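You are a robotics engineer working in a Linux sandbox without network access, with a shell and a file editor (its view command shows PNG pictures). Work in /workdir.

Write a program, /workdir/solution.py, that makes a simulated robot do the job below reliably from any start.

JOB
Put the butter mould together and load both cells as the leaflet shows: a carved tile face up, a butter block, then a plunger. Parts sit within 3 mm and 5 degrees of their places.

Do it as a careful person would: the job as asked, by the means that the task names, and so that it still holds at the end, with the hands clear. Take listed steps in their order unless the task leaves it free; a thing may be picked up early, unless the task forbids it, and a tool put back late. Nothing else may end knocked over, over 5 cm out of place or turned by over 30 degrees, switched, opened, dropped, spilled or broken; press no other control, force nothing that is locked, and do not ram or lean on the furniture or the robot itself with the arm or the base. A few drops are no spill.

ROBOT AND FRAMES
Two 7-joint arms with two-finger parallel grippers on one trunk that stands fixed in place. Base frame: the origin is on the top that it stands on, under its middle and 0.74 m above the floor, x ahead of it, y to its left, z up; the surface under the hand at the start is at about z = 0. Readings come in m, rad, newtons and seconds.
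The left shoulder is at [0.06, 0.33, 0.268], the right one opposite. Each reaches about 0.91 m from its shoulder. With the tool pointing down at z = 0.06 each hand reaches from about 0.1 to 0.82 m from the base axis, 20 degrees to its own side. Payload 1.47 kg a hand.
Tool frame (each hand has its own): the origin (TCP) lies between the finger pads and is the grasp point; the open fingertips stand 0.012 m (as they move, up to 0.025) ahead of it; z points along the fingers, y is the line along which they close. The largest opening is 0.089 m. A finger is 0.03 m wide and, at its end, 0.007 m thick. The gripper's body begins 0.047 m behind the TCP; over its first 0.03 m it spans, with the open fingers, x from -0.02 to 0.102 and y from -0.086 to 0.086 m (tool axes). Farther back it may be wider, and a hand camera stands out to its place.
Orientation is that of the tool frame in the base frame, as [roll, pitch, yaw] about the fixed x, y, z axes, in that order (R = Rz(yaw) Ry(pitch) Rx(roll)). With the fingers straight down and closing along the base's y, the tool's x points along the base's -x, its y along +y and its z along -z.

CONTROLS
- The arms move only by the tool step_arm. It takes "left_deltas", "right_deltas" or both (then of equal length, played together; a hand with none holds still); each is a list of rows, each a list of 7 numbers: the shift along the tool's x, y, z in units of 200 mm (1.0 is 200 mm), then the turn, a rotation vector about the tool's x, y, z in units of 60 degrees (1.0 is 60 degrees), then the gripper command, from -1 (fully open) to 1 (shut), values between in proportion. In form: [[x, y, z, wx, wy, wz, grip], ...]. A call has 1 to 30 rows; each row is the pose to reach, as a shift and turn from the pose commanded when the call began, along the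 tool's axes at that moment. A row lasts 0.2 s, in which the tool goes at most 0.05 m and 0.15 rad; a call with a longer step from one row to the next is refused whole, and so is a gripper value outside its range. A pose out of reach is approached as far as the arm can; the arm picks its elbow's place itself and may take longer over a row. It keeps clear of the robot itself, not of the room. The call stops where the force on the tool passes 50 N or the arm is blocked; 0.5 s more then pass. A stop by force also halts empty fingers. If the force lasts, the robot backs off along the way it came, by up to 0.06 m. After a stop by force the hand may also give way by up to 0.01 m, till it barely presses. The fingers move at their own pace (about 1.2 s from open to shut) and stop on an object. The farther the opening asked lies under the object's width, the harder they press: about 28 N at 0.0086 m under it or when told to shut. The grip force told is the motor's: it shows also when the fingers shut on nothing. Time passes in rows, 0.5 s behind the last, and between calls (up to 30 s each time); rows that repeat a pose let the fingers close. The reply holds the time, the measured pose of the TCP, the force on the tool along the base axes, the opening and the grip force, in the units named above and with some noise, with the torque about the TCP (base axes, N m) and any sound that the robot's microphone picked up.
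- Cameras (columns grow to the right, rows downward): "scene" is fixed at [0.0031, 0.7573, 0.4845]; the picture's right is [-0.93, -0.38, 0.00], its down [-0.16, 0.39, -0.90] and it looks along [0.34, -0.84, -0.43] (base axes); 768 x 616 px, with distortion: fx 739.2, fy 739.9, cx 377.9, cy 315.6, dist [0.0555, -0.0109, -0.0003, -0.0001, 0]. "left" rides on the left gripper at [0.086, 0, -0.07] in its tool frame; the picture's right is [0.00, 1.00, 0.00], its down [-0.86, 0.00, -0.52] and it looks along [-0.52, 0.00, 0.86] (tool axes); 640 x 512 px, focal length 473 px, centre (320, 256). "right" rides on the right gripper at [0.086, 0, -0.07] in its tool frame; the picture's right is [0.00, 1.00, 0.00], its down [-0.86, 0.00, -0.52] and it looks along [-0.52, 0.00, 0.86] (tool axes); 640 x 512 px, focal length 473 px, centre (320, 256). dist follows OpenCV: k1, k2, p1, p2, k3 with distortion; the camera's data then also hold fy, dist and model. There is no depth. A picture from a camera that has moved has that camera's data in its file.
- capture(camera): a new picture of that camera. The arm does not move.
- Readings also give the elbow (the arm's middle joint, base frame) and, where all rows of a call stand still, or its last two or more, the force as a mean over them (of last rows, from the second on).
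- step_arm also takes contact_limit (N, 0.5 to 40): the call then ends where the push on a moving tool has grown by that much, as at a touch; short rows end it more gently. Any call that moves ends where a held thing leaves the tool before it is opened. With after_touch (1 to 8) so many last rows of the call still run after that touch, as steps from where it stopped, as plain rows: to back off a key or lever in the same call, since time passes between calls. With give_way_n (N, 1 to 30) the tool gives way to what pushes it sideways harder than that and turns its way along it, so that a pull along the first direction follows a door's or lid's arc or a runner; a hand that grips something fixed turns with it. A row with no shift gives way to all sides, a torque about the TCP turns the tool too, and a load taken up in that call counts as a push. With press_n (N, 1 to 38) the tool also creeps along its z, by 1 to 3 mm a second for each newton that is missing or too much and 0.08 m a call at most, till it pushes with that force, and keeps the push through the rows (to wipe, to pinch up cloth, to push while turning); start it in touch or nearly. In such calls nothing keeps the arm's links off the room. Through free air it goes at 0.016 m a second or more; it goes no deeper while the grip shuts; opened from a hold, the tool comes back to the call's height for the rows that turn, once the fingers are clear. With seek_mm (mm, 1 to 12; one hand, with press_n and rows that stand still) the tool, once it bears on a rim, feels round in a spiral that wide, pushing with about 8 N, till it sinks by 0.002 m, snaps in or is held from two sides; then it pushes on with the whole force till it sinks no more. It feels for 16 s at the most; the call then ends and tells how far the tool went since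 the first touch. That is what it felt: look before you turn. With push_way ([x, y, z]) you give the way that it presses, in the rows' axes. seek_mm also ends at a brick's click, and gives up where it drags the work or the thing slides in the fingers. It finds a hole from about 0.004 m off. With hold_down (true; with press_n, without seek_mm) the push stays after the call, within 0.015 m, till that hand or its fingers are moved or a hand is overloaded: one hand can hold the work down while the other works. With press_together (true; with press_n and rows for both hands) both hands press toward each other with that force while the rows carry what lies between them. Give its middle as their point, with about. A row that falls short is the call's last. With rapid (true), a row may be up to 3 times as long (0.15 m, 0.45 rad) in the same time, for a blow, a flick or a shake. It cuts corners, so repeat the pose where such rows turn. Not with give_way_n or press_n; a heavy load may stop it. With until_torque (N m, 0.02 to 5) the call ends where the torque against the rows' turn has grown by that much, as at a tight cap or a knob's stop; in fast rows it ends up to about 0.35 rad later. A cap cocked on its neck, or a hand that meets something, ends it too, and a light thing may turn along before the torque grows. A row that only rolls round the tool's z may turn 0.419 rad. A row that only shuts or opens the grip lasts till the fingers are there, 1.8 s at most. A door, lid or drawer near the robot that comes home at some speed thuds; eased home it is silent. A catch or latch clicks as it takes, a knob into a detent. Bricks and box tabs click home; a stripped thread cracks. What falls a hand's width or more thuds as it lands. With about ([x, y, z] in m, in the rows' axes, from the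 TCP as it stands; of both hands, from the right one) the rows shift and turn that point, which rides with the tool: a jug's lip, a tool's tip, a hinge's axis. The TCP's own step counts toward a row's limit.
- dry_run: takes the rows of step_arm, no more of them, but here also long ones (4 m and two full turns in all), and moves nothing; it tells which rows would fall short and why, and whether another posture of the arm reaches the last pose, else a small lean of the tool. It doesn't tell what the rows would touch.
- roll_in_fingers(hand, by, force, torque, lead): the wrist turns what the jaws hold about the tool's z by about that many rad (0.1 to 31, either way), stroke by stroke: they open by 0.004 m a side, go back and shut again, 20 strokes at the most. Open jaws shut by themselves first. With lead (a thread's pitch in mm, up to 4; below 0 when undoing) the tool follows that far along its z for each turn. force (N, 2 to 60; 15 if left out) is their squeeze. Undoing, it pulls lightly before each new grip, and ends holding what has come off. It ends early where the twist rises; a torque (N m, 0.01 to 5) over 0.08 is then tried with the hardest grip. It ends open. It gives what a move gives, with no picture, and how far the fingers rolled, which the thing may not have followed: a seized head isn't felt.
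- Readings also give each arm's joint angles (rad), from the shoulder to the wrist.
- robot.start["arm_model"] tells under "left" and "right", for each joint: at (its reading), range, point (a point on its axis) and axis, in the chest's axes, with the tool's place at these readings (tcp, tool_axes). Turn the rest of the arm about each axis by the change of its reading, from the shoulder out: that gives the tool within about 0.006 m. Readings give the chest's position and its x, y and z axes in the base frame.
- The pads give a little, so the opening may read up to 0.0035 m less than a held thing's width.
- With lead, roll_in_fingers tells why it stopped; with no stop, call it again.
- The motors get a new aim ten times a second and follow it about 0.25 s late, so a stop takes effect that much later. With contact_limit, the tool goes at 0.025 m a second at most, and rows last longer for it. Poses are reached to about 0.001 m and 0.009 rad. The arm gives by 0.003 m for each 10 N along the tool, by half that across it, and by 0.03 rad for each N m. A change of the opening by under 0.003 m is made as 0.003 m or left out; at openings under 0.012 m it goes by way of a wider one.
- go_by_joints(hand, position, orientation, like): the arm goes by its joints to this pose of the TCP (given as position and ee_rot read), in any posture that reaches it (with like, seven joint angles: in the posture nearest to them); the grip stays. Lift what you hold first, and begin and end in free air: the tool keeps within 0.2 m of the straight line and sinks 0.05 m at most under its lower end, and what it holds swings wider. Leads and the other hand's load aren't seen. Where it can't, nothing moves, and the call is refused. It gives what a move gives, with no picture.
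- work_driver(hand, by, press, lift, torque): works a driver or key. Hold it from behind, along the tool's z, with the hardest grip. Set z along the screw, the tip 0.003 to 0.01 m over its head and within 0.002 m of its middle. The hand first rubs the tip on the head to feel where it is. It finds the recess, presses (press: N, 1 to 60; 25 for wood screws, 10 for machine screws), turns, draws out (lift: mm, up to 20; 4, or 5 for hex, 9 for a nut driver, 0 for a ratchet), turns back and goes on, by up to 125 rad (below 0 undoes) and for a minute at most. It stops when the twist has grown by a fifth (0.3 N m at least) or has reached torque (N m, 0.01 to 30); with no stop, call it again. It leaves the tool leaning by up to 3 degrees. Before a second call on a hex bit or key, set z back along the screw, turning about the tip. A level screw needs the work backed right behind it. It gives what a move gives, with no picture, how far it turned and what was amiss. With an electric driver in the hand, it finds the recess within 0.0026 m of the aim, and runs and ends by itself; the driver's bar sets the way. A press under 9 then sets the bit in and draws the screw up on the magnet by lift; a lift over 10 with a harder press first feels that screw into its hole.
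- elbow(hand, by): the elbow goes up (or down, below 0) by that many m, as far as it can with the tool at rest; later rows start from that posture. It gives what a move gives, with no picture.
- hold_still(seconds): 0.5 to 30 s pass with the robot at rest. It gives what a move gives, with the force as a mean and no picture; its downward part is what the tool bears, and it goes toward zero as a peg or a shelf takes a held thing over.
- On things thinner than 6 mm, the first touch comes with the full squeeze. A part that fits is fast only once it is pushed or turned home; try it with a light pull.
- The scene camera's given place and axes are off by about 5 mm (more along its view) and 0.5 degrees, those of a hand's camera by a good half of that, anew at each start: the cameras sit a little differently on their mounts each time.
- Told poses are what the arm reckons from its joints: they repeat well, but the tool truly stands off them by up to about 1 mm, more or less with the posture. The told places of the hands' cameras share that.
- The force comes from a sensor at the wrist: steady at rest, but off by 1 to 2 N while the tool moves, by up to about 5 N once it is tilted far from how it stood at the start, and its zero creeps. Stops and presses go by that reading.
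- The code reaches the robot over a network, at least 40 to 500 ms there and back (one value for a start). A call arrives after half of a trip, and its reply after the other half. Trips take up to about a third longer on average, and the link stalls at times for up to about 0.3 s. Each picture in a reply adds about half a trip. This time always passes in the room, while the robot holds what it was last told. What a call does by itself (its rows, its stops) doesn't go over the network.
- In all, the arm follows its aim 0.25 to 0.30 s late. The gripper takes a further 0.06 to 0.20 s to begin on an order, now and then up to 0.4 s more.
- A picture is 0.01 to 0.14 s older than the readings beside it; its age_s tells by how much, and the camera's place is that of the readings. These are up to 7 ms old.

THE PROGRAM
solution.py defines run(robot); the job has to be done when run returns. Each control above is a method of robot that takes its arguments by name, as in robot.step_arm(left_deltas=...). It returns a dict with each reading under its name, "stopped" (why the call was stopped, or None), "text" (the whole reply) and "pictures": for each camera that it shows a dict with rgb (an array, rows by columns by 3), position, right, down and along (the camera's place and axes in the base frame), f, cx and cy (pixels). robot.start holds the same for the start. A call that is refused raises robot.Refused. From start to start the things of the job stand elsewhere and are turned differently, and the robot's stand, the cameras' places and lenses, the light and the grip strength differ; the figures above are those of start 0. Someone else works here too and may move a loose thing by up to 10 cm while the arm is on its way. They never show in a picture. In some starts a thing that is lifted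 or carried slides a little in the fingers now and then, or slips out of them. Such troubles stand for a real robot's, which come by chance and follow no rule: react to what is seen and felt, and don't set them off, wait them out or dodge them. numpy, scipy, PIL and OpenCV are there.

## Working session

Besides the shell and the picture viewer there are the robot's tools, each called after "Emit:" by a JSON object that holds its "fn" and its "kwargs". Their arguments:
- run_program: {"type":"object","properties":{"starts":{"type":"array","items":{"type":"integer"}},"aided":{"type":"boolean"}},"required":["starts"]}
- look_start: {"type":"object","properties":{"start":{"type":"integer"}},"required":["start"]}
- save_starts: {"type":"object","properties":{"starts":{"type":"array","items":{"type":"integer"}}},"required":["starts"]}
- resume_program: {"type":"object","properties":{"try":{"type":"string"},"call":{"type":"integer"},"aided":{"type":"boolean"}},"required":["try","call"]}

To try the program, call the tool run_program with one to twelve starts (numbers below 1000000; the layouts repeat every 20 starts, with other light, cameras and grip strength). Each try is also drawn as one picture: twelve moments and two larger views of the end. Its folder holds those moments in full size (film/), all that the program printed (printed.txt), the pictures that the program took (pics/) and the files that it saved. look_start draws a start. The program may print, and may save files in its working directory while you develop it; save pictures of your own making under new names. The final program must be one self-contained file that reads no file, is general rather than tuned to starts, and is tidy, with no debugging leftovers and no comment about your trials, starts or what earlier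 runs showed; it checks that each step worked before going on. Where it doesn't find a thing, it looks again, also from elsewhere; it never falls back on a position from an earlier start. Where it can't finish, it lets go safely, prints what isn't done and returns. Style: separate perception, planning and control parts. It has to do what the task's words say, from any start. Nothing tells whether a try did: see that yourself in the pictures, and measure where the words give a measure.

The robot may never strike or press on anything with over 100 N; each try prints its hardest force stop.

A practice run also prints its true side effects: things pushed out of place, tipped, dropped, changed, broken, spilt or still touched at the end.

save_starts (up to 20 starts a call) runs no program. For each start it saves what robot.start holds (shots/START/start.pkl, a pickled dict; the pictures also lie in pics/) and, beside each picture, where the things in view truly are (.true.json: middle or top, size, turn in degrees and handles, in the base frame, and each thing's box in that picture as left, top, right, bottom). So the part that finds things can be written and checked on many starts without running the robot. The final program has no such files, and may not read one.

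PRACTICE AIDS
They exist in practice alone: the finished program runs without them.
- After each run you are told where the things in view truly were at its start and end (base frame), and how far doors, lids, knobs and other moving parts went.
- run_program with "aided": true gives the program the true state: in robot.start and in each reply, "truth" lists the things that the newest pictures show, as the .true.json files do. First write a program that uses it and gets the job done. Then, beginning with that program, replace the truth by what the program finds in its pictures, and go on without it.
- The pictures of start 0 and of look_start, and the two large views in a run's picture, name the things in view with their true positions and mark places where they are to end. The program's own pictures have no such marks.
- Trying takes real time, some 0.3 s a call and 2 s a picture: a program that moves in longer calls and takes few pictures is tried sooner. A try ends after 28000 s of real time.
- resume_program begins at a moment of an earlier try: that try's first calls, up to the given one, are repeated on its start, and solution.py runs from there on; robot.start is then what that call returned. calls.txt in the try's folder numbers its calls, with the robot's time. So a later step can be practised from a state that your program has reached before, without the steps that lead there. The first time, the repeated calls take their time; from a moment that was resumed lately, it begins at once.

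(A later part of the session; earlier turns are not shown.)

Emit:
{"fn": "run_program", "kwargs": {"starts": [320,321,322,323,324,325,326,327,330,335,337,348], "aided": false}}

```text
start 320: the program ran to its end; ended at 633 s after 353 calls; force stops 0; side effects: none; picture: runs/037_start320/film.png
truly, at the start (base frame, m): mould base middle [0.394, -0.105, 0.015], turned 12.0 degrees; long mould wall middle [0.403, 0.256, 0.042], turned -68.0 degrees; long mould wall middle [0.357, 0.237, 0.042], turned 112.0 degrees; cross board middle [0.272, 0.192, 0.041], turned -68.0 degrees; cross board middle [0.291, 0.146, 0.041], turned -68.0 degrees; cross board middle [0.31, 0.1, 0.041], turned -68.0 degrees; mould yoke middle [0.237, 0.302, 0.022], turned -68.0 degrees; mould yoke middle [0.257, 0.251, 0.022], turned -68.0 degrees; carved tile middle [0.418, -0.284, 0.012], turned -88.0 degrees; butter block middle [0.415, -0.379, 0.024], turned -95.0 degrees; butter plunger middle [0.412, -0.474, 0.03], turned -92.0 degrees; carved tile middle [0.308, -0.28, 0.012], turned -97.0 degrees; butter block middle [0.267, -0.382, 0.024], turned 76.0 degrees; butter plunger middle [0.302, -0.47, 0.03], turned -87.0 degrees; print tray middle [0.359, -0.377, 0.006], turned -92.0 degrees; mould leaflet middle [0.658, -0.083, 0.133], turned -88.0 degrees
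truly, at the end (base frame, m): mould base middle [0.394, -0.105, 0.015], turned 12.0 degrees; long mould wall middle [0.388, -0.071, 0.058], turned -169.0 degrees; long mould wall middle [0.401, -0.14, 0.058], turned 12.0 degrees; cross board middle [0.459, -0.093, 0.067], turned 11.0 degrees; cross board middle [0.329, -0.12, 0.067], turned 11.0 degrees; cross board middle [0.395, -0.106, 0.067], turned 11.0 degrees; mould yoke middle [0.481, -0.088, 0.086], turned -169.0 degrees; mould yoke middle [0.31, -0.122, 0.086], turned -169.0 degrees; carved tile middle [0.362, -0.11, 0.034], turned -169.0 degrees; butter plunger middle [0.363, -0.112, 0.108], turned -79.0 degrees; carved tile middle [0.426, -0.099, 0.034], turned -169.0 degrees; butter plunger middle [0.427, -0.099, 0.108], turned -78.0 degrees; yellow t-shirt middle [0.31, 0.552, 0.022], its own corners (two of the hem, then the upper outer ends) [[0.333, 0.501, 0.003], [0.304, 0.556, 0.002], [0.372, 0.584, 0.001], [0.195, 0.508, 0.002]], the middle of its top edge [0.275, 0.597, 0.002], 22% lying open; print tray middle [0.359, -0.377, 0.006], turned -92.0 degrees; wall tray middle [0.324, 0.224, 0.006], turned -68.0 degrees
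The mould is put together and both cells are loaded.

start 321: the program ran to its end; ended at 666 s after 397 calls; force stops 0; side effects: none; picture: runs/037_start321/film.png
truly, at the start (base frame, m): mould base middle [0.328, 0.044, 0.015], turned 14.0 degrees; long mould wall middle [0.382, 0.35, 0.042], turned -79.0 degrees; long mould wall middle [0.333, 0.341, 0.042], turned 101.0 degrees; cross board middle [0.242, 0.313, 0.041], turned -79.0 degrees; cross board middle [0.251, 0.264, 0.041], turned -79.0 degrees; cross board middle [0.26, 0.215, 0.041], turned -79.0 degrees; mould yoke middle [0.228, 0.428, 0.022], turned -79.0 degrees; mould yoke middle [0.238, 0.374, 0.022], turned -79.0 degrees; carved tile middle [0.359, -0.193, 0.012], turned -89.0 degrees; butter block middle [0.354, -0.288, 0.024], turned -96.0 degrees; butter plunger middle [0.348, -0.383, 0.03], turned -93.0 degrees; carved tile middle [0.219, -0.176, 0.012], turned 146.0 degrees; butter block middle [0.214, -0.298, 0.024], turned -130.0 degrees; butter plunger middle [0.238, -0.376, 0.03], turned -88.0 degrees; wall tray middle [0.299, 0.334, 0.006], turned -79.0 degrees; mould leaflet middle [0.64, 0.059, 0.133], turned -93.0 degrees
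truly, at the end (base frame, m): mould base middle [0.328, 0.044, 0.015], turned 14.0 degrees; long mould wall middle [0.319, 0.077, 0.058], turned -166.0 degrees; long mould wall middle [0.336, 0.009, 0.058], turned 14.0 degrees; cross board middle [0.392, 0.058, 0.067], turned -166.0 degrees; cross board middle [0.263, 0.027, 0.067], turned -166.0 degrees; cross board middle [0.327, 0.043, 0.067], turned 14.0 degrees; mould yoke middle [0.411, 0.063, 0.086], turned -166.0 degrees; mould yoke middle [0.242, 0.022, 0.086], turned -166.0 degrees; carved tile middle [0.297, 0.035, 0.034], turned 14.0 degrees; butter plunger middle [0.295, 0.036, 0.108], turned 104.0 degrees; carved tile middle [0.36, 0.051, 0.034], turned 103.0 degrees; butter plunger middle [0.36, 0.05, 0.108], turned -76.0 degrees; yellow t-shirt middle [0.26, 0.652, 0.022], its own corners (two of the hem, then the upper outer ends) [[0.283, 0.601, 0.003], [0.254, 0.656, 0.002], [0.322, 0.684, 0.001], [0.145, 0.608, 0.002]], the middle of its top edge [0.225, 0.697, 0.002], 22% lying open; wall tray middle [0.298, 0.334, 0.006], turned -79.0 degrees; print tray middle [0.299, -0.285, 0.006], turned -93.0 degrees
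The mould is put together and both cells are loaded.

start 322: the program ran to its end; ended at 648 s after 377 calls; force stops 0; side effects: none; picture: runs/037_start322/film.png
truly, at the start (base frame, m): mould base middle [0.368, -0.063, 0.015], turned -18.0 degrees; long mould wall middle [0.443, 0.229, 0.042], turned -89.0 degrees; long mould wall middle [0.393, 0.229, 0.042], turned 91.0 degrees; cross board middle [0.298, 0.218, 0.041], turned -89.0 degrees; cross board middle [0.299, 0.168, 0.041], turned -89.0 degrees; cross board middle [0.299, 0.118, 0.041], turned -89.0 degrees; mould yoke middle [0.305, 0.333, 0.022], turned -89.0 degrees; mould yoke middle [0.305, 0.278, 0.022], turned -89.0 degrees; carved tile middle [0.415, -0.28, 0.012], turned -85.0 degrees; butter block middle [0.418, -0.375, 0.024], turned -92.0 degrees; butter plunger middle [0.42, -0.47, 0.03], turned -89.0 degrees; carved tile middle [0.305, -0.282, 0.012], turned -94.0 degrees; butter block middle [0.308, -0.377, 0.024], turned -85.0 degrees; butter plunger middle [0.31, -0.472, 0.03], turned -84.0 degrees; wall tray middle [0.358, 0.228, 0.006], turned -89.0 degrees; print tray middle [0.363, -0.376, 0.006], turned -89.0 degrees
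truly, at the end (base frame, m): mould base middle [0.368, -0.063, 0.015], turned -18.0 degrees; long mould wall middle [0.358, -0.097, 0.058], turned -18.0 degrees; long mould wall middle [0.379, -0.03, 0.058], turned 162.0 degrees; cross board middle [0.306, -0.042, 0.067], turned 163.0 degrees; cross board middle [0.432, -0.082, 0.067], turned 163.0 degrees; cross board middle [0.368, -0.063, 0.067], turned -17.0 degrees; mould yoke middle [0.287, -0.036, 0.086], turned 163.0 degrees; mould yoke middle [0.452, -0.089, 0.086], turned 163.0 degrees; carved tile middle [0.399, -0.071, 0.034], turned -18.0 degrees; butter plunger middle [0.4, -0.073, 0.108], turned 72.0 degrees; carved tile middle [0.338, -0.052, 0.034], turned -18.0 degrees; butter plunger middle [0.337, -0.053, 0.108], turned 72.0 degrees; yellow t-shirt middle [0.31, 0.552, 0.022], its own corners (two of the hem, then the upper outer ends) [[0.333, 0.501, 0.003], [0.304, 0.556, 0.002], [0.372, 0.584, 0.001], [0.195, 0.508, 0.002]], the middle of its top edge [0.275, 0.597, 0.002], 22% lying open; print tray middle [0.363, -0.376, 0.006], turned -89.0 degrees; wall tray middle [0.357, 0.228, 0.006], turned -89.0 degrees
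The mould is put together and both cells are loaded.

start 323: the program ran to its end; ended at 590 s after 355 calls; force stops 0; side effects: none; picture: runs/037_start323/film.png
truly, at the start (base frame, m): mould base middle [0.33, -0.08, 0.015], turned -164.0 degrees; long mould wall middle [0.44, 0.211, 0.042], turned -86.0 degrees; long mould wall middle [0.39, 0.207, 0.042], turned 94.0 degrees; cross board middle [0.296, 0.19, 0.041], turned -86.0 degrees; cross board middle [0.3, 0.14, 0.041], turned -86.0 degrees; cross board middle [0.304, 0.09, 0.041], turned -86.0 degrees; mould yoke middle [0.295, 0.305, 0.022], turned -86.0 degrees; mould yoke middle [0.3, 0.25, 0.022], turned -86.0 degrees; carved tile middle [0.401, -0.292, 0.012], turned -80.0 degrees; butter block middle [0.411, -0.387, 0.024], turned -87.0 degrees; butter plunger middle [0.421, -0.481, 0.03], turned -84.0 degrees; carved tile middle [0.292, -0.304, 0.012], turned -89.0 degrees; butter block middle [0.302, -0.399, 0.024], turned -80.0 degrees; butter plunger middle [0.312, -0.493, 0.03], turned -79.0 degrees; wall tray middle [0.355, 0.205, 0.006], turned -86.0 degrees; print tray middle [0.356, -0.393, 0.006], turned -84.0 degrees
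truly, at the end (base frame, m): mould base middle [0.331, -0.08, 0.015], turned -164.0 degrees; long mould wall middle [0.322, -0.045, 0.058], turned -164.0 degrees; long mould wall middle [0.341, -0.113, 0.058], turned 16.0 degrees; cross board middle [0.395, -0.061, 0.067], turned -164.0 degrees; cross board middle [0.267, -0.097, 0.067], turned 16.0 degrees; cross board middle [0.331, -0.08, 0.067], turned 16.0 degrees; mould yoke middle [0.416, -0.056, 0.086], turned -164.0 degrees; mould yoke middle [0.249, -0.103, 0.086], turned -164.0 degrees; carved tile middle [0.299, -0.088, 0.034], turned -165.0 degrees; butter plunger middle [0.299, -0.088, 0.108], turned -74.0 degrees; carved tile middle [0.363, -0.07, 0.034], turned -74.0 degrees; butter plunger middle [0.363, -0.07, 0.108], turned -74.0 degrees; yellow t-shirt middle [0.31, 0.552, 0.022], its own corners (two of the hem, then the upper outer ends) [[0.333, 0.501, 0.003], [0.304, 0.556, 0.002], [0.372, 0.584, 0.001], [0.195, 0.508, 0.002]], the middle of its top edge [0.275, 0.597, 0.002], 22% lying open; print tray middle [0.356, -0.393, 0.006], turned -84.0 degrees; wall tray middle [0.355, 0.205, 0.006], turned -86.0 degrees
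The mould is put together and both cells are loaded.

start 324: the program ran to its end; ended at 628 s after 380 calls; force stops 0; side effects: none; picture: runs/037_start324/film.png
truly, at the start (base frame, m): mould base middle [0.356, -0.052, 0.015], turned -12.0 degrees; long mould wall middle [0.404, 0.271, 0.042], turned -84.0 degrees; long mould wall middle [0.354, 0.266, 0.042], turned 96.0 degrees; cross board middle [0.261, 0.246, 0.041], turned -84.0 degrees; cross board middle [0.266, 0.196, 0.041], turned -84.0 degrees; cross board middle [0.272, 0.146, 0.041], turned -84.0 degrees; mould yoke middle [0.256, 0.361, 0.022], turned -84.0 degrees; mould yoke middle [0.262, 0.306, 0.022], turned -84.0 degrees; carved tile middle [0.36, -0.292, 0.012], turned -86.0 degrees; butter block middle [0.36, -0.387, 0.024], turned -93.0 degrees; butter plunger middle [0.36, -0.482, 0.03], turned -90.0 degrees; carved tile middle [0.25, -0.292, 0.012], turned -95.0 degrees; butter block middle [0.25, -0.387, 0.024], turned -86.0 degrees; butter plunger middle [0.25, -0.482, 0.03], turned -85.0 degrees; mould leaflet middle [0.651, -0.133, 0.133], turned -89.0 degrees; print tray middle [0.305, -0.387, 0.006], turned -90.0 degrees
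truly, at the end (base frame, m): mould base middle [0.354, -0.051, 0.015], turned -11.0 degrees; long mould wall middle [0.348, -0.086, 0.058], turned -11.0 degrees; long mould wall middle [0.361, -0.016, 0.058], turned 169.0 degrees; cross board middle [0.29, -0.038, 0.067], turned 169.0 degrees; cross board middle [0.42, -0.063, 0.067], turned 169.0 degrees; cross board middle [0.355, -0.051, 0.067], turned -11.0 degrees; mould yoke middle [0.27, -0.035, 0.086], turned 169.0 degrees; mould yoke middle [0.441, -0.067, 0.086], turned 169.0 degrees; carved tile middle [0.388, -0.056, 0.034], turned -12.0 degrees; butter plunger middle [0.388, -0.058, 0.108], turned 79.0 degrees; carved tile middle [0.323, -0.044, 0.034], turned 79.0 degrees; butter plunger middle [0.323, -0.045, 0.108], turned 79.0 degrees; yellow t-shirt middle [0.26, 0.552, 0.022], its own corners (two of the hem, then the upper outer ends) [[0.283, 0.501, 0.003], [0.254, 0.556, 0.002], [0.322, 0.584, 0.001], [0.145, 0.508, 0.002]], the middle of its top edge [0.225, 0.597, 0.002], 22% lying open; print tray middle [0.305, -0.387, 0.006], turned -90.0 degrees; wall tray middle [0.319, 0.262, 0.006], turned -84.0 degrees
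The mould is put together and both cells are loaded.

start 325: the program ran to its end; ended at 782 s after 399 calls; force stops 0; side effects: none; picture: runs/037_start325/film.png
truly, at the start (base frame, m): mould base middle [0.265, 0.098, 0.015], turned -172.0 degrees; long mould wall middle [0.363, 0.368, 0.042], turned -96.0 degrees; long mould wall middle [0.313, 0.373, 0.042], turned 84.0 degrees; cross board middle [0.218, 0.372, 0.041], turned -96.0 degrees; cross board middle [0.213, 0.322, 0.041], turned -96.0 degrees; cross board middle [0.208, 0.273, 0.041], turned -96.0 degrees; mould yoke middle [0.237, 0.486, 0.022], turned -96.0 degrees; mould yoke middle [0.231, 0.431, 0.022], turned -96.0 degrees; carved tile middle [0.351, -0.133, 0.012], turned -84.0 degrees; butter block middle [0.354, -0.228, 0.024], turned -91.0 degrees; butter plunger middle [0.357, -0.323, 0.03], turned -88.0 degrees; carved tile middle [0.201, -0.134, 0.012], turned 93.0 degrees; butter block middle [0.222, -0.214, 0.024], turned 53.0 degrees; butter plunger middle [0.247, -0.326, 0.03], turned -83.0 degrees; mould leaflet middle [0.602, 0.041, 0.133], turned -81.0 degrees; wall tray middle [0.278, 0.376, 0.006], turned -96.0 degrees
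truly, at the end (base frame, m): mould base middle [0.259, 0.097, 0.015], turned -172.0 degrees; long mould wall middle [0.253, 0.132, 0.058], turned -172.0 degrees; long mould wall middle [0.262, 0.062, 0.058], turned 8.0 degrees; cross board middle [0.324, 0.106, 0.067], turned -172.0 degrees; cross board middle [0.192, 0.087, 0.067], turned -172.0 degrees; cross board middle [0.258, 0.096, 0.067], turned -172.0 degrees; mould yoke middle [0.343, 0.108, 0.086], turned -172.0 degrees; mould yoke middle [0.171, 0.086, 0.086], turned -172.0 degrees; carved tile middle [0.292, 0.103, 0.034], turned 8.0 degrees; butter plunger middle [0.29, 0.101, 0.108], turned 8.0 degrees; carved tile middle [0.226, 0.093, 0.034], turned -173.0 degrees; butter plunger middle [0.224, 0.093, 0.108], turned 98.0 degrees; wall tray middle [0.278, 0.376, 0.006], turned -96.0 degrees; yellow t-shirt middle [0.26, 0.702, 0.022], its own corners (two of the hem, then the upper outer ends) [[0.283, 0.651, 0.003], [0.254, 0.706, 0.002], [0.322, 0.734, 0.001], [0.145, 0.658, 0.002]], the middle of its top edge [0.225, 0.747, 0.002], 22% lying open; print tray middle [0.294, -0.23, 0.006], turned -88.0 degrees
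The mould is put together and both cells are loaded.

start 326: the program ran to its end; ended at 759 s after 446 calls; force stops 0; side effects: none; picture: runs/037_start326/film.png
truly, at the start (base frame, m): mould base middle [0.323, 0.037, 0.015], turned -76.0 degrees; long mould wall middle [0.417, 0.357, 0.042], turned -92.0 degrees; long mould wall middle [0.367, 0.359, 0.042], turned 88.0 degrees; cross board middle [0.272, 0.352, 0.041], turned -92.0 degrees; cross board middle [0.271, 0.302, 0.041], turned -92.0 degrees; cross board middle [0.269, 0.252, 0.041], turned -92.0 degrees; mould yoke middle [0.284, 0.466, 0.022], turned -92.0 degrees; mould yoke middle [0.282, 0.411, 0.022], turned -92.0 degrees; carved tile middle [0.41, -0.193, 0.012], turned -85.0 degrees; butter block middle [0.412, -0.288, 0.024], turned -92.0 degrees; butter plunger middle [0.414, -0.383, 0.03], turned -89.0 degrees; carved tile middle [0.3, -0.195, 0.012], turned -94.0 degrees; butter block middle [0.262, -0.285, 0.024], turned 5.0 degrees; butter plunger middle [0.304, -0.385, 0.03], turned -84.0 degrees; wall tray middle [0.332, 0.36, 0.006], turned -92.0 degrees; mould leaflet middle [0.667, 0.006, 0.133], turned -95.0 degrees
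truly, at the end (base frame, m): mould base middle [0.321, 0.037, 0.015], turned -76.0 degrees; long mould wall middle [0.287, 0.027, 0.058], turned -77.0 degrees; long mould wall middle [0.355, 0.044, 0.058], turned 104.0 degrees; cross board middle [0.306, 0.101, 0.067], turned 104.0 degrees; cross board middle [0.336, -0.029, 0.067], turned 103.0 degrees; cross board middle [0.322, 0.036, 0.067], turned 103.0 degrees; mould yoke middle [0.3, 0.12, 0.086], turned 103.0 degrees; mould yoke middle [0.342, -0.049, 0.086], turned 104.0 degrees; carved tile middle [0.314, 0.07, 0.034], turned -76.0 degrees; butter plunger middle [0.313, 0.068, 0.108], turned 14.0 degrees; carved tile middle [0.33, 0.005, 0.034], turned -77.0 degrees; butter plunger middle [0.329, 0.004, 0.108], turned 14.0 degrees; wall tray middle [0.332, 0.36, 0.006], turned -92.0 degrees; yellow t-shirt middle [0.31, 0.652, 0.022], its own corners (two of the hem, then the upper outer ends) [[0.333, 0.601, 0.003], [0.304, 0.656, 0.002], [0.372, 0.684, 0.001], [0.195, 0.608, 0.002]], the middle of its top edge [0.275, 0.697, 0.002], 22% lying open; print tray middle [0.357, -0.289, 0.006], turned -89.0 degrees
Trying again: the carved tile is not where it was seen
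The mould is put together and both cells are loaded.

start 327: the program ran to its end; ended at 592 s after 354 calls; force stops 0; side effects: none; picture: runs/037_start327/film.png
truly, at the start (base frame, m): mould base middle [0.266, -0.041, 0.015], turned -163.0 degrees; long mould wall middle [0.368, 0.321, 0.042], turned -73.0 degrees; long mould wall middle [0.321, 0.307, 0.042], turned 107.0 degrees; cross board middle [0.233, 0.269, 0.041], turned -73.0 degrees; cross board middle [0.247, 0.221, 0.041], turned -73.0 degrees; cross board middle [0.262, 0.174, 0.041], turned -73.0 degrees; mould yoke middle [0.207, 0.382, 0.022], turned -73.0 degrees; mould yoke middle [0.223, 0.329, 0.022], turned -73.0 degrees; carved tile middle [0.343, -0.234, 0.012], turned -81.0 degrees; butter block middle [0.351, -0.329, 0.024], turned -88.0 degrees; butter plunger middle [0.36, -0.423, 0.03], turned -85.0 degrees; carved tile middle [0.232, -0.264, 0.012], turned -104.0 degrees; butter block middle [0.236, -0.361, 0.024], turned 26.0 degrees; butter plunger middle [0.25, -0.433, 0.03], turned -80.0 degrees; mould leaflet middle [0.626, 0.055, 0.133], turned -94.0 degrees; wall tray middle [0.287, 0.296, 0.006], turned -73.0 degrees
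truly, at the end (base frame, m): mould base middle [0.266, -0.041, 0.015], turned -163.0 degrees; long mould wall middle [0.255, -0.008, 0.058], turned -163.0 degrees; long mould wall middle [0.276, -0.075, 0.058], turned 17.0 degrees; cross board middle [0.328, -0.021, 0.067], turned -163.0 degrees; cross board middle [0.202, -0.06, 0.067], turned 17.0 degrees; cross board middle [0.266, -0.041, 0.067], turned 18.0 degrees; mould yoke middle [0.349, -0.016, 0.086], turned -163.0 degrees; mould yoke middle [0.182, -0.067, 0.086], turned -163.0 degrees; carved tile middle [0.236, -0.051, 0.034], turned 17.0 degrees; butter plunger middle [0.234, -0.051, 0.108], turned -73.0 degrees; carved tile middle [0.297, -0.032, 0.034], turned -163.0 degrees; butter plunger middle [0.297, -0.031, 0.108], turned -73.0 degrees; yellow t-shirt middle [0.26, 0.602, 0.022], its own corners (two of the hem, then the upper outer ends) [[0.283, 0.551, 0.003], [0.254, 0.606, 0.002], [0.322, 0.634, 0.001], [0.145, 0.558, 0.002]], the middle of its top edge [0.225, 0.647, 0.002], 22% lying open; print tray middle [0.296, -0.334, 0.006], turned -85.0 degrees; wall tray middle [0.287, 0.296, 0.006], turned -73.0 degrees
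Trying again: the butter block is not where it was seen
The mould is put together and both cells are loaded.

start 330: the program ran to its end; ended at 780 s after 468 calls; force stops 0; side effects: none; picture: runs/037_start330/film.png
truly, at the start (base frame, m): mould base middle [0.289, 0.068, 0.015], turned 156.0 degrees; long mould wall middle [0.412, 0.385, 0.042], turned -90.0 degrees; long mould wall middle [0.362, 0.385, 0.042], turned 90.0 degrees; cross board middle [0.267, 0.375, 0.041], turned -90.0 degrees; cross board middle [0.267, 0.325, 0.041], turned -90.0 degrees; cross board middle [0.267, 0.275, 0.041], turned -90.0 degrees; mould yoke middle [0.274, 0.49, 0.022], turned -90.0 degrees; mould yoke middle [0.274, 0.435, 0.022], turned -90.0 degrees; carved tile middle [0.361, -0.145, 0.012], turned -85.0 degrees; butter block middle [0.362, -0.24, 0.024], turned -92.0 degrees; butter plunger middle [0.364, -0.335, 0.03], turned -89.0 degrees; carved tile middle [0.251, -0.147, 0.012], turned -94.0 degrees; butter block middle [0.252, -0.242, 0.024], turned -85.0 degrees; butter plunger middle [0.254, -0.337, 0.03], turned -84.0 degrees; mould leaflet middle [0.611, 0.188, 0.133], turned -95.0 degrees; wall tray middle [0.327, 0.385, 0.006], turned -90.0 degrees
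truly, at the end (base frame, m): mould base middle [0.289, 0.067, 0.015], turned 156.0 degrees; long mould wall middle [0.275, 0.034, 0.058], turned -24.0 degrees; long mould wall middle [0.304, 0.099, 0.058], turned 156.0 degrees; cross board middle [0.229, 0.093, 0.067], turned 156.0 degrees; cross board middle [0.35, 0.038, 0.067], turned 156.0 degrees; cross board middle [0.289, 0.066, 0.067], turned 156.0 degrees; mould yoke middle [0.21, 0.102, 0.086], turned 156.0 degrees; mould yoke middle [0.37, 0.03, 0.086], turned 156.0 degrees; carved tile middle [0.259, 0.08, 0.034], turned -24.0 degrees; butter plunger middle [0.259, 0.08, 0.108], turned -24.0 degrees; carved tile middle [0.319, 0.053, 0.034], turned -24.0 degrees; butter plunger middle [0.32, 0.053, 0.108], turned 65.0 degrees; wall tray middle [0.327, 0.385, 0.006], turned -90.0 degrees; yellow t-shirt middle [0.26, 0.702, 0.022], its own corners (two of the hem, then the upper outer ends) [[0.283, 0.651, 0.003], [0.254, 0.706, 0.002], [0.322, 0.734, 0.001], [0.145, 0.658, 0.002]], the middle of its top edge [0.225, 0.747, 0.002], 22% lying open; print tray middle [0.307, -0.241, 0.006], turned -89.0 degrees
Trying again: the carved tile is not where it was seen
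The mould is put together and both cells are loaded.

start 335: the program ran to its end; ended at 669 s after 364 calls; force stops 0; side effects: none; picture: runs/037_start335/film.png
truly, at the start (base frame, m): mould base middle [0.406, -0.079, 0.015], turned -87.0 degrees; long mould wall middle [0.452, 0.255, 0.042], turned -82.0 degrees; long mould wall middle [0.402, 0.249, 0.042], turned 98.0 degrees; cross board middle [0.31, 0.226, 0.041], turned -82.0 degrees; cross board middle [0.316, 0.177, 0.041], turned -82.0 degrees; cross board middle [0.323, 0.127, 0.041], turned -82.0 degrees; mould yoke middle [0.302, 0.341, 0.022], turned -82.0 degrees; mould yoke middle [0.309, 0.287, 0.022], turned -82.0 degrees; carved tile middle [0.413, -0.292, 0.012], turned -84.0 degrees; butter block middle [0.416, -0.387, 0.024], turned -91.0 degrees; butter plunger middle [0.419, -0.482, 0.03], turned -88.0 degrees; carved tile middle [0.203, -0.426, 0.008], turned -165.0 degrees; butter block middle [0.294, -0.38, 0.024], turned 6.0 degrees; butter plunger middle [0.309, -0.486, 0.03], turned -83.0 degrees; print tray middle [0.361, -0.389, 0.006], turned -88.0 degrees; mould leaflet middle [0.701, -0.089, 0.133], turned -88.0 degrees
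truly, at the end (base frame, m): mould base middle [0.406, -0.079, 0.015], turned -87.0 degrees; long mould wall middle [0.371, -0.081, 0.058], turned -87.0 degrees; long mould wall middle [0.441, -0.078, 0.058], turned 93.0 degrees; cross board middle [0.402, -0.013, 0.067], turned 93.0 degrees; cross board middle [0.409, -0.145, 0.067], turned 93.0 degrees; cross board middle [0.406, -0.079, 0.067], turned -87.0 degrees; mould yoke middle [0.402, 0.008, 0.086], turned 93.0 degrees; mould yoke middle [0.41, -0.166, 0.086], turned 93.0 degrees; carved tile middle [0.407, -0.112, 0.034], turned -88.0 degrees; butter plunger middle [0.408, -0.112, 0.108], turned 3.0 degrees; carved tile middle [0.403, -0.046, 0.034], turned -88.0 degrees; butter plunger middle [0.405, -0.046, 0.108], turned 3.0 degrees; print tray middle [0.361, -0.389, 0.006], turned -88.0 degrees; wall tray middle [0.367, 0.244, 0.006], turned -82.0 degrees
Trying again: the fingers met something beside the carved tile
Trying again: the plunger is not where it was seen
The mould is put together and both cells are loaded.

start 337: the program ran to its end; ended at 685 s after 423 calls; force stops 0; side effects: none; picture: runs/037_start337/film.png
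truly, at the start (base frame, m): mould base middle [0.353, -0.064, 0.015], turned -20.0 degrees; long mould wall middle [0.438, 0.259, 0.042], turned -80.0 degrees; long mould wall middle [0.389, 0.251, 0.042], turned 100.0 degrees; cross board middle [0.297, 0.224, 0.041], turned -80.0 degrees; cross board middle [0.306, 0.175, 0.041], turned -80.0 degrees; cross board middle [0.314, 0.126, 0.041], turned -80.0 degrees; mould yoke middle [0.285, 0.339, 0.022], turned -80.0 degrees; mould yoke middle [0.294, 0.285, 0.022], turned -80.0 degrees; carved tile middle [0.415, -0.285, 0.012], turned -86.0 degrees; butter block middle [0.415, -0.38, 0.024], turned -93.0 degrees; butter plunger middle [0.415, -0.475, 0.03], turned -90.0 degrees; carved tile middle [0.302, -0.377, 0.012], turned -26.0 degrees; butter block middle [0.174, -0.452, 0.02], turned -136.0 degrees; butter plunger middle [0.305, -0.475, 0.03], turned -85.0 degrees; print tray middle [0.36, -0.38, 0.006], turned -90.0 degrees; mould leaflet middle [0.637, -0.165, 0.133], turned -89.0 degrees
truly, at the end (base frame, m): mould base middle [0.353, -0.064, 0.015], turned -20.0 degrees; long mould wall middle [0.342, -0.096, 0.058], turned -20.0 degrees; long mould wall middle [0.366, -0.031, 0.058], turned 160.0 degrees; cross board middle [0.292, -0.04, 0.067], turned 160.0 degrees; cross board middle [0.416, -0.086, 0.067], turned -21.0 degrees; cross board middle [0.354, -0.063, 0.067], turned -21.0 degrees; mould yoke middle [0.273, -0.033, 0.086], turned 160.0 degrees; mould yoke middle [0.436, -0.093, 0.086], turned 159.0 degrees; carved tile middle [0.384, -0.074, 0.034], turned -20.0 degrees; butter plunger middle [0.323, -0.052, 0.108], turned 69.0 degrees; carved tile middle [0.322, -0.051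, 0.034], turned 70.0 degrees; butter plunger middle [0.384, -0.075, 0.108], turned 70.0 degrees; yellow t-shirt middle [0.31, 0.552, 0.022], its own corners (two of the hem, then the upper outer ends) [[0.333, 0.501, 0.003], [0.304, 0.556, 0.002], [0.372, 0.584, 0.001], [0.195, 0.508, 0.002]], the middle of its top edge [0.275, 0.597, 0.002], 22% lying open; print tray middle [0.36, -0.38, 0.006], turned -90.0 degrees; wall tray middle [0.354, 0.245, 0.006], turned -80.0 degrees
Trying again: the carved tile is not where it was seen
The mould is put together and both cells are loaded.

start 348: the program ran to its end; ended at 642 s after 396 calls; force stops 0; side effects: none; picture: runs/037_start348/film.png
truly, at the start (base frame, m): mould base middle [0.377, 0.034, 0.015], turned -35.0 degrees; long mould wall middle [0.445, 0.34, 0.042], turned -90.0 degrees; long mould wall middle [0.395, 0.34, 0.042], turned 90.0 degrees; cross board middle [0.3, 0.33, 0.041], turned -90.0 degrees; cross board middle [0.3, 0.28, 0.041], turned -90.0 degrees; cross board middle [0.3, 0.23, 0.041], turned -90.0 degrees; mould yoke middle [0.308, 0.445, 0.022], turned -90.0 degrees; mould yoke middle [0.308, 0.39, 0.022], turned -90.0 degrees; carved tile middle [0.405, -0.188, 0.012], turned -89.0 degrees; butter block middle [0.4, -0.283, 0.024], turned -96.0 degrees; butter plunger middle [0.395, -0.378, 0.03], turned -93.0 degrees; carved tile middle [0.295, -0.183, 0.012], turned -98.0 degrees; butter block middle [0.29, -0.278, 0.024], turned -89.0 degrees; wall tray middle [0.36, 0.34, 0.006], turned -90.0 degrees; print tray middle [0.345, -0.28, 0.006], turned -93.0 degrees; mould leaflet middle [0.675, 0.101, 0.133], turned -90.0 degrees
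truly, at the end (base frame, m): mould base middle [0.377, 0.034, 0.015], turned -35.0 degrees; long mould wall middle [0.358, 0.004, 0.058], turned -35.0 degrees; long mould wall middle [0.398, 0.062, 0.058], turned 145.0 degrees; cross board middle [0.324, 0.071, 0.067], turned 145.0 degrees; cross board middle [0.431, -0.005, 0.067], turned 145.0 degrees; cross board middle [0.378, 0.034, 0.067], turned 145.0 degrees; mould yoke middle [0.306, 0.084, 0.086], turned 145.0 degrees; mould yoke middle [0.449, -0.017, 0.086], turned 145.0 degrees; carved tile middle [0.404, 0.014, 0.034], turned -36.0 degrees; butter plunger middle [0.404, 0.014, 0.108], turned 55.0 degrees; carved tile middle [0.35, 0.052, 0.034], turned -35.0 degrees; butter plunger middle [0.35, 0.053, 0.108], turned 55.0 degrees; yellow t-shirt middle [0.31, 0.652, 0.022], its own corners (two of the hem, then the upper outer ends) [[0.333, 0.601, 0.003], [0.304, 0.656, 0.002], [0.372, 0.684, 0.001], [0.195, 0.608, 0.002]], the middle of its top edge [0.275, 0.697, 0.002], 22% lying open; wall tray middle [0.359, 0.34, 0.006], turned -90.0 degrees; print tray middle [0.345, -0.28, 0.006], turned -93.0 degrees
The mould is put together and both cells are loaded.
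```

```bash
cd /workdir && ls && cat tmp/meas036.py && cat tmp/meas_pics.py && diff solution.py tmp/final_v2.py && echo same
```

```text
data
pics
runs
shots
solution.py
src
start0
tmp
import numpy as np
D={
308:"B 377 34 15 -36;W 356 5 58 -36;W 398 62 58 144;C 323 73 67 144;C 431 -4 67 144;C 377 35 67 144;Y 306 85 86 144;Y 448 -17 86 144;T 404 16 34 -36;P 403 15 108 -36;T 351 54 34 -37;P 350 54 108 54",
309:"B 322 31 15 91;W 287 30 58 -89;W 358 31 58 91;C 320 97 67 91;C 323 -35 67 91;C 321 31 67 91;Y 320 118 86 91;Y 324 -57 86 92;T 323 -2 34 -88;P 322 -2 108 1;T 322 64 34 -89;P 321 64 108 2",
310:"B 289 68 15 156;W 274 36 58 -24;W 302 100 58 156;C 228 95 67 156;C 349 41 67 156;C 288 67 67 156;Y 208 103 86 156;Y 367 33 86 156;T 259 80 34 -25;P 257 81 108 -23;T 320 53 34 -23;P 317 55 108 66",
311:"B 224 73 15 -159;W 213 106 58 -159;W 238 40 58 21;C 288 96 67 -159;C 163 49 67 -159;C 226 72 67 -159;Y 308 104 86 -159;Y 145 43 86 -159;T 256 84 34 21;P 256 84 108 21;T 194 61 34 21;P 193 61 108 111",
312:"B 356 -79 15 -86;W 391 -77 58 94;W 320 -82 58 -86;C 350 -13 67 94;C 360 -145 67 -86;C 356 -79 67 -86;Y 350 8 86 94;Y 362 -167 86 94;P 359 -112 108 4;T 354 -46 34 4;P 355 -47 108 4",
313:"B 363 -74 15 46;W 337 -50 58 -134;W 387 -99 58 46;C 408 -26 67 -134;C 317 -122 67 46;C 363 -75 67 46;Y 422 -13 86 -134;Y 301 -137 86 -134;T 340 -98 34 -134;P 340 -98 108 -45;T 387 -51 34 -44;P 386 -51 108 -43",
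314:"B 359 -68 15 168;W 367 -34 58 168;W 352 -103 58 -12;C 294 -55 67 168;C 424 -83 67 168;C 359 -69 67 168;Y 274 -50 86 168;Y 445 -86 86 168;T 392 -74 34 -12;P 326 -61 108 78;T 327 -61 34 77;P 392 -75 108 78",
315:"B 406 -79 15 -87;W 372 -80 58 -87;W 441 -76 58 93;C 404 -11 67 93;C 411 -144 67 93;C 407 -78 67 -87;Y 402 9 86 93;Y 411 -165 86 93;T 409 -112 34 -87;P 409 -110 108 3;T 406 -45 34 2;P 404 -43 108 4",
316:"B 310 -144 15 -80;W 276 -151 58 -80;W 345 -139 58 100;C 300 -80 67 100;C 323 -211 67 -80;C 311 -145 67 -80;Y 296 -60 86 100;Y 326 -231 86 100;T 307 -111 34 10;P 305 -112 108 10;T 317 -176 34 10;P 316 -177 108 10",
317:"B 353 -63 15 -20;W 340 -96 58 -20;W 364 -29 58 160;C 289 -40 67 160;C 414 -86 67 -20;C 352 -63 67 -21;Y 270 -33 86 160;Y 433 -92 86 160;T 384 -72 34 -20;P 320 -51 108 70;T 322 -52 34 70;P 382 -73 108 70",
318:"B 347 -72 15 32;W 329 -42 58 -148;W 367 -101 58 32;C 404 -35 67 -148;C 291 -107 67 -148;C 348 -71 67 -147;Y 422 -25 86 -148;Y 275 -117 86 -148;T 320 -90 34 -147;P 320 -88 108 -58;T 376 -55 34 -58;P 376 -54 108 -58",
319:"B 402 -120 15 -178;W 400 -85 58 -178;W 402 -155 58 2;C 468 -118 67 2;C 335 -123 67 2;C 401 -121 67 2;Y 487 -118 86 -178;Y 313 -123 86 2;T 368 -121 34 -89;P 369 -122 108 -88;T 436 -119 34 -178;P 434 -120 108 -88"}
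PL={'W':[(0,-35,58,0),(0,35,58,180)],'C':[(x,0,67,0) for x in(0,-66,66)],'Y':[(x,0,86,0) for x in(-87,87)],'T':[(x,0,34,0) for x in(-33,33)],'P':[(x,0,108,0) for x in(-33,33)]}
SY=dict(W=360,C=180,Y=180,T=90,P=90)
for k,s in D.items():
    L=[(e[0],np.array(e[1:].split(),float)) for e in s.split(';')]; b=L[0][1]; a=np.radians(b[3]); R=np.array([[np.cos(a),np.sin(a)],[-np.sin(a),np.cos(a)]])
    out={}
    for n,v in L[1:]:
        p=np.r_[R@(v[:2]-b[:2]),v[2]]; q=min(PL[n],key=lambda q:np.linalg.norm(p-q[:3]))
        out.setdefault(n,[]).append((np.linalg.norm(p-q[:3]),abs((v[3]-b[3]-q[3]+SY[n]/2)%SY[n]-SY[n]/2)))
    print(k,' '.join(f"{n}x{len(v)} {max(d for d,_ in v):.1f}mm/{max(t for _,t in v):.0f}deg" for n,v in out.items()))
import sys,json,re; sys.path.insert(0,'/workdir/tmp')
import ds; from ds import *
ds.print=lambda *a:None
from multiprocessing import Pool
import io,contextlib
with contextlib.redirect_stdout(io.StringIO()):
    G={}; exec(open('/workdir/tmp/meas%s.py'%sys.argv[1]).read(),G)
S=pickle.load(open('/workdir/shots/0/start.pkl','rb'))
tool=make_pose(1000*np.array(S['right_position']),Rotation.from_euler('xyz',S['right_ee_rot']).as_matrix())
def pic(f,cam):
    d=json.load(open(f[:-3]+'json')); d['rgb']=np.array(Image.open(f).convert('RGB')); p=Picture(d,cam,88.0); p.d=d; p.f=f; return p
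def mould(k,cam,p,full=True):
    b=np.array(G['D'][k].split(';')[0][1:].split(),float); s=Scene(); s.base=Thing(BASE,shift(b[0],b[1])@turn(z=rad(b[3])))
    for sh,pls in LEAFLET.items():
        if sh is not PLUNGER or full: s.seated+=[Thing(sh,s.base.pose@pl,pl) for pl in pls]
    s.track_base(p)
    f=fit_pose([p],BASE,s.base.pose,s.seated,s.base.pose,[2,2,.5,rad(.03),rad(.03),rad(1)],(4,3,2,2)); s.move_base(f.pose); return s,f
def one(k):
    r=f'/workdir/runs/{sys.argv[1]}_start{k}'; F=sorted(glob.glob(r+'/pics/*_right.png')); cam=Camera(S['pictures']['right'],tool)
    assert calibrate([pic(f,cam) for f in F[4:8]]) is not None
    p=pic(F[-1],cam); s,f=mould(k,cam,p); out=[f'{k} base {f.support:.2f}/{f.count}']
    for sh in (WALL,BOARD,YOKE,PLUNGER):
        o=[]
        for t in s.seated:
            if t.shape is sh:
                g=fit_pose([p],sh,t.pose,s.things(t),t.pose,[2,2,.3,rad(.3),rad(.3),rad(3)],(7,5,3,2,2)); d,a=misplacement(sh,g.pose,s.base.pose@t.place); o.append(f'{d:.1f}')
        out.append(sh.name[-5:]+' '+','.join(o))
    last={}; shown=None
    for fn in F[::-1][1:26]:
        d=json.load(open(fn[:-3]+'json'))
        if abs(d['position'][2]-.325)<.012 and d['along'][2]<-.99:
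            q=pic(fn,cam); s2,_=mould(k,cam,q,False); j=int(np.argmin([np.linalg.norm((s2.base.pose@pl)[:2,3]-q.pose[:2,3]) for pl in LEAFLET[BUTTER]]))
            seat=s2.base.pose@LEAFLET[BUTTER][j]; pose=locate_butter(q,seat)
            if j not in last and pose is not None: last[j]=misplacement(BUTTER,pose,seat); shown=shown or q
    out.append('butter '+','.join(f'{d:.1f}/{np.degrees(a):.0f}' for d,a in last.values()))
    tiles=None
    for fn in sorted(glob.glob(r+'/pics/*_left.png'))[8:]:
        pass
    def crop(p,s,z):
        u,v=np.meshgrid(np.arange(-120,120,.6),np.arange(-62,62,.6)); P=apply(s.base.pose,np.dstack([u,-v,np.full_like(u,z)])); return p.sample(p.project(P),p.d['rgb'].astype(np.float32)).clip(0,255).astype(np.uint8)
    return ' | '.join(out),np.hstack([crop(shown,s,90),crop(p,s,96)])
if __name__=='__main__':
    with Pool(2) as P: R=P.map(one,list(G['D']))
    for t,_ in R: print(t)
    I=[cv2.putText(im.copy(),t[:3],(4,18),0,.6,(255,255,255),2) for t,im in R]; I+=[I[0]*0]*(len(I)%2)
    Image.fromarray(np.vstack([np.hstack(I[i:i+2]) for i in range(0,len(I),2)])).save('/workdir/tmp/m1.png')
same
```

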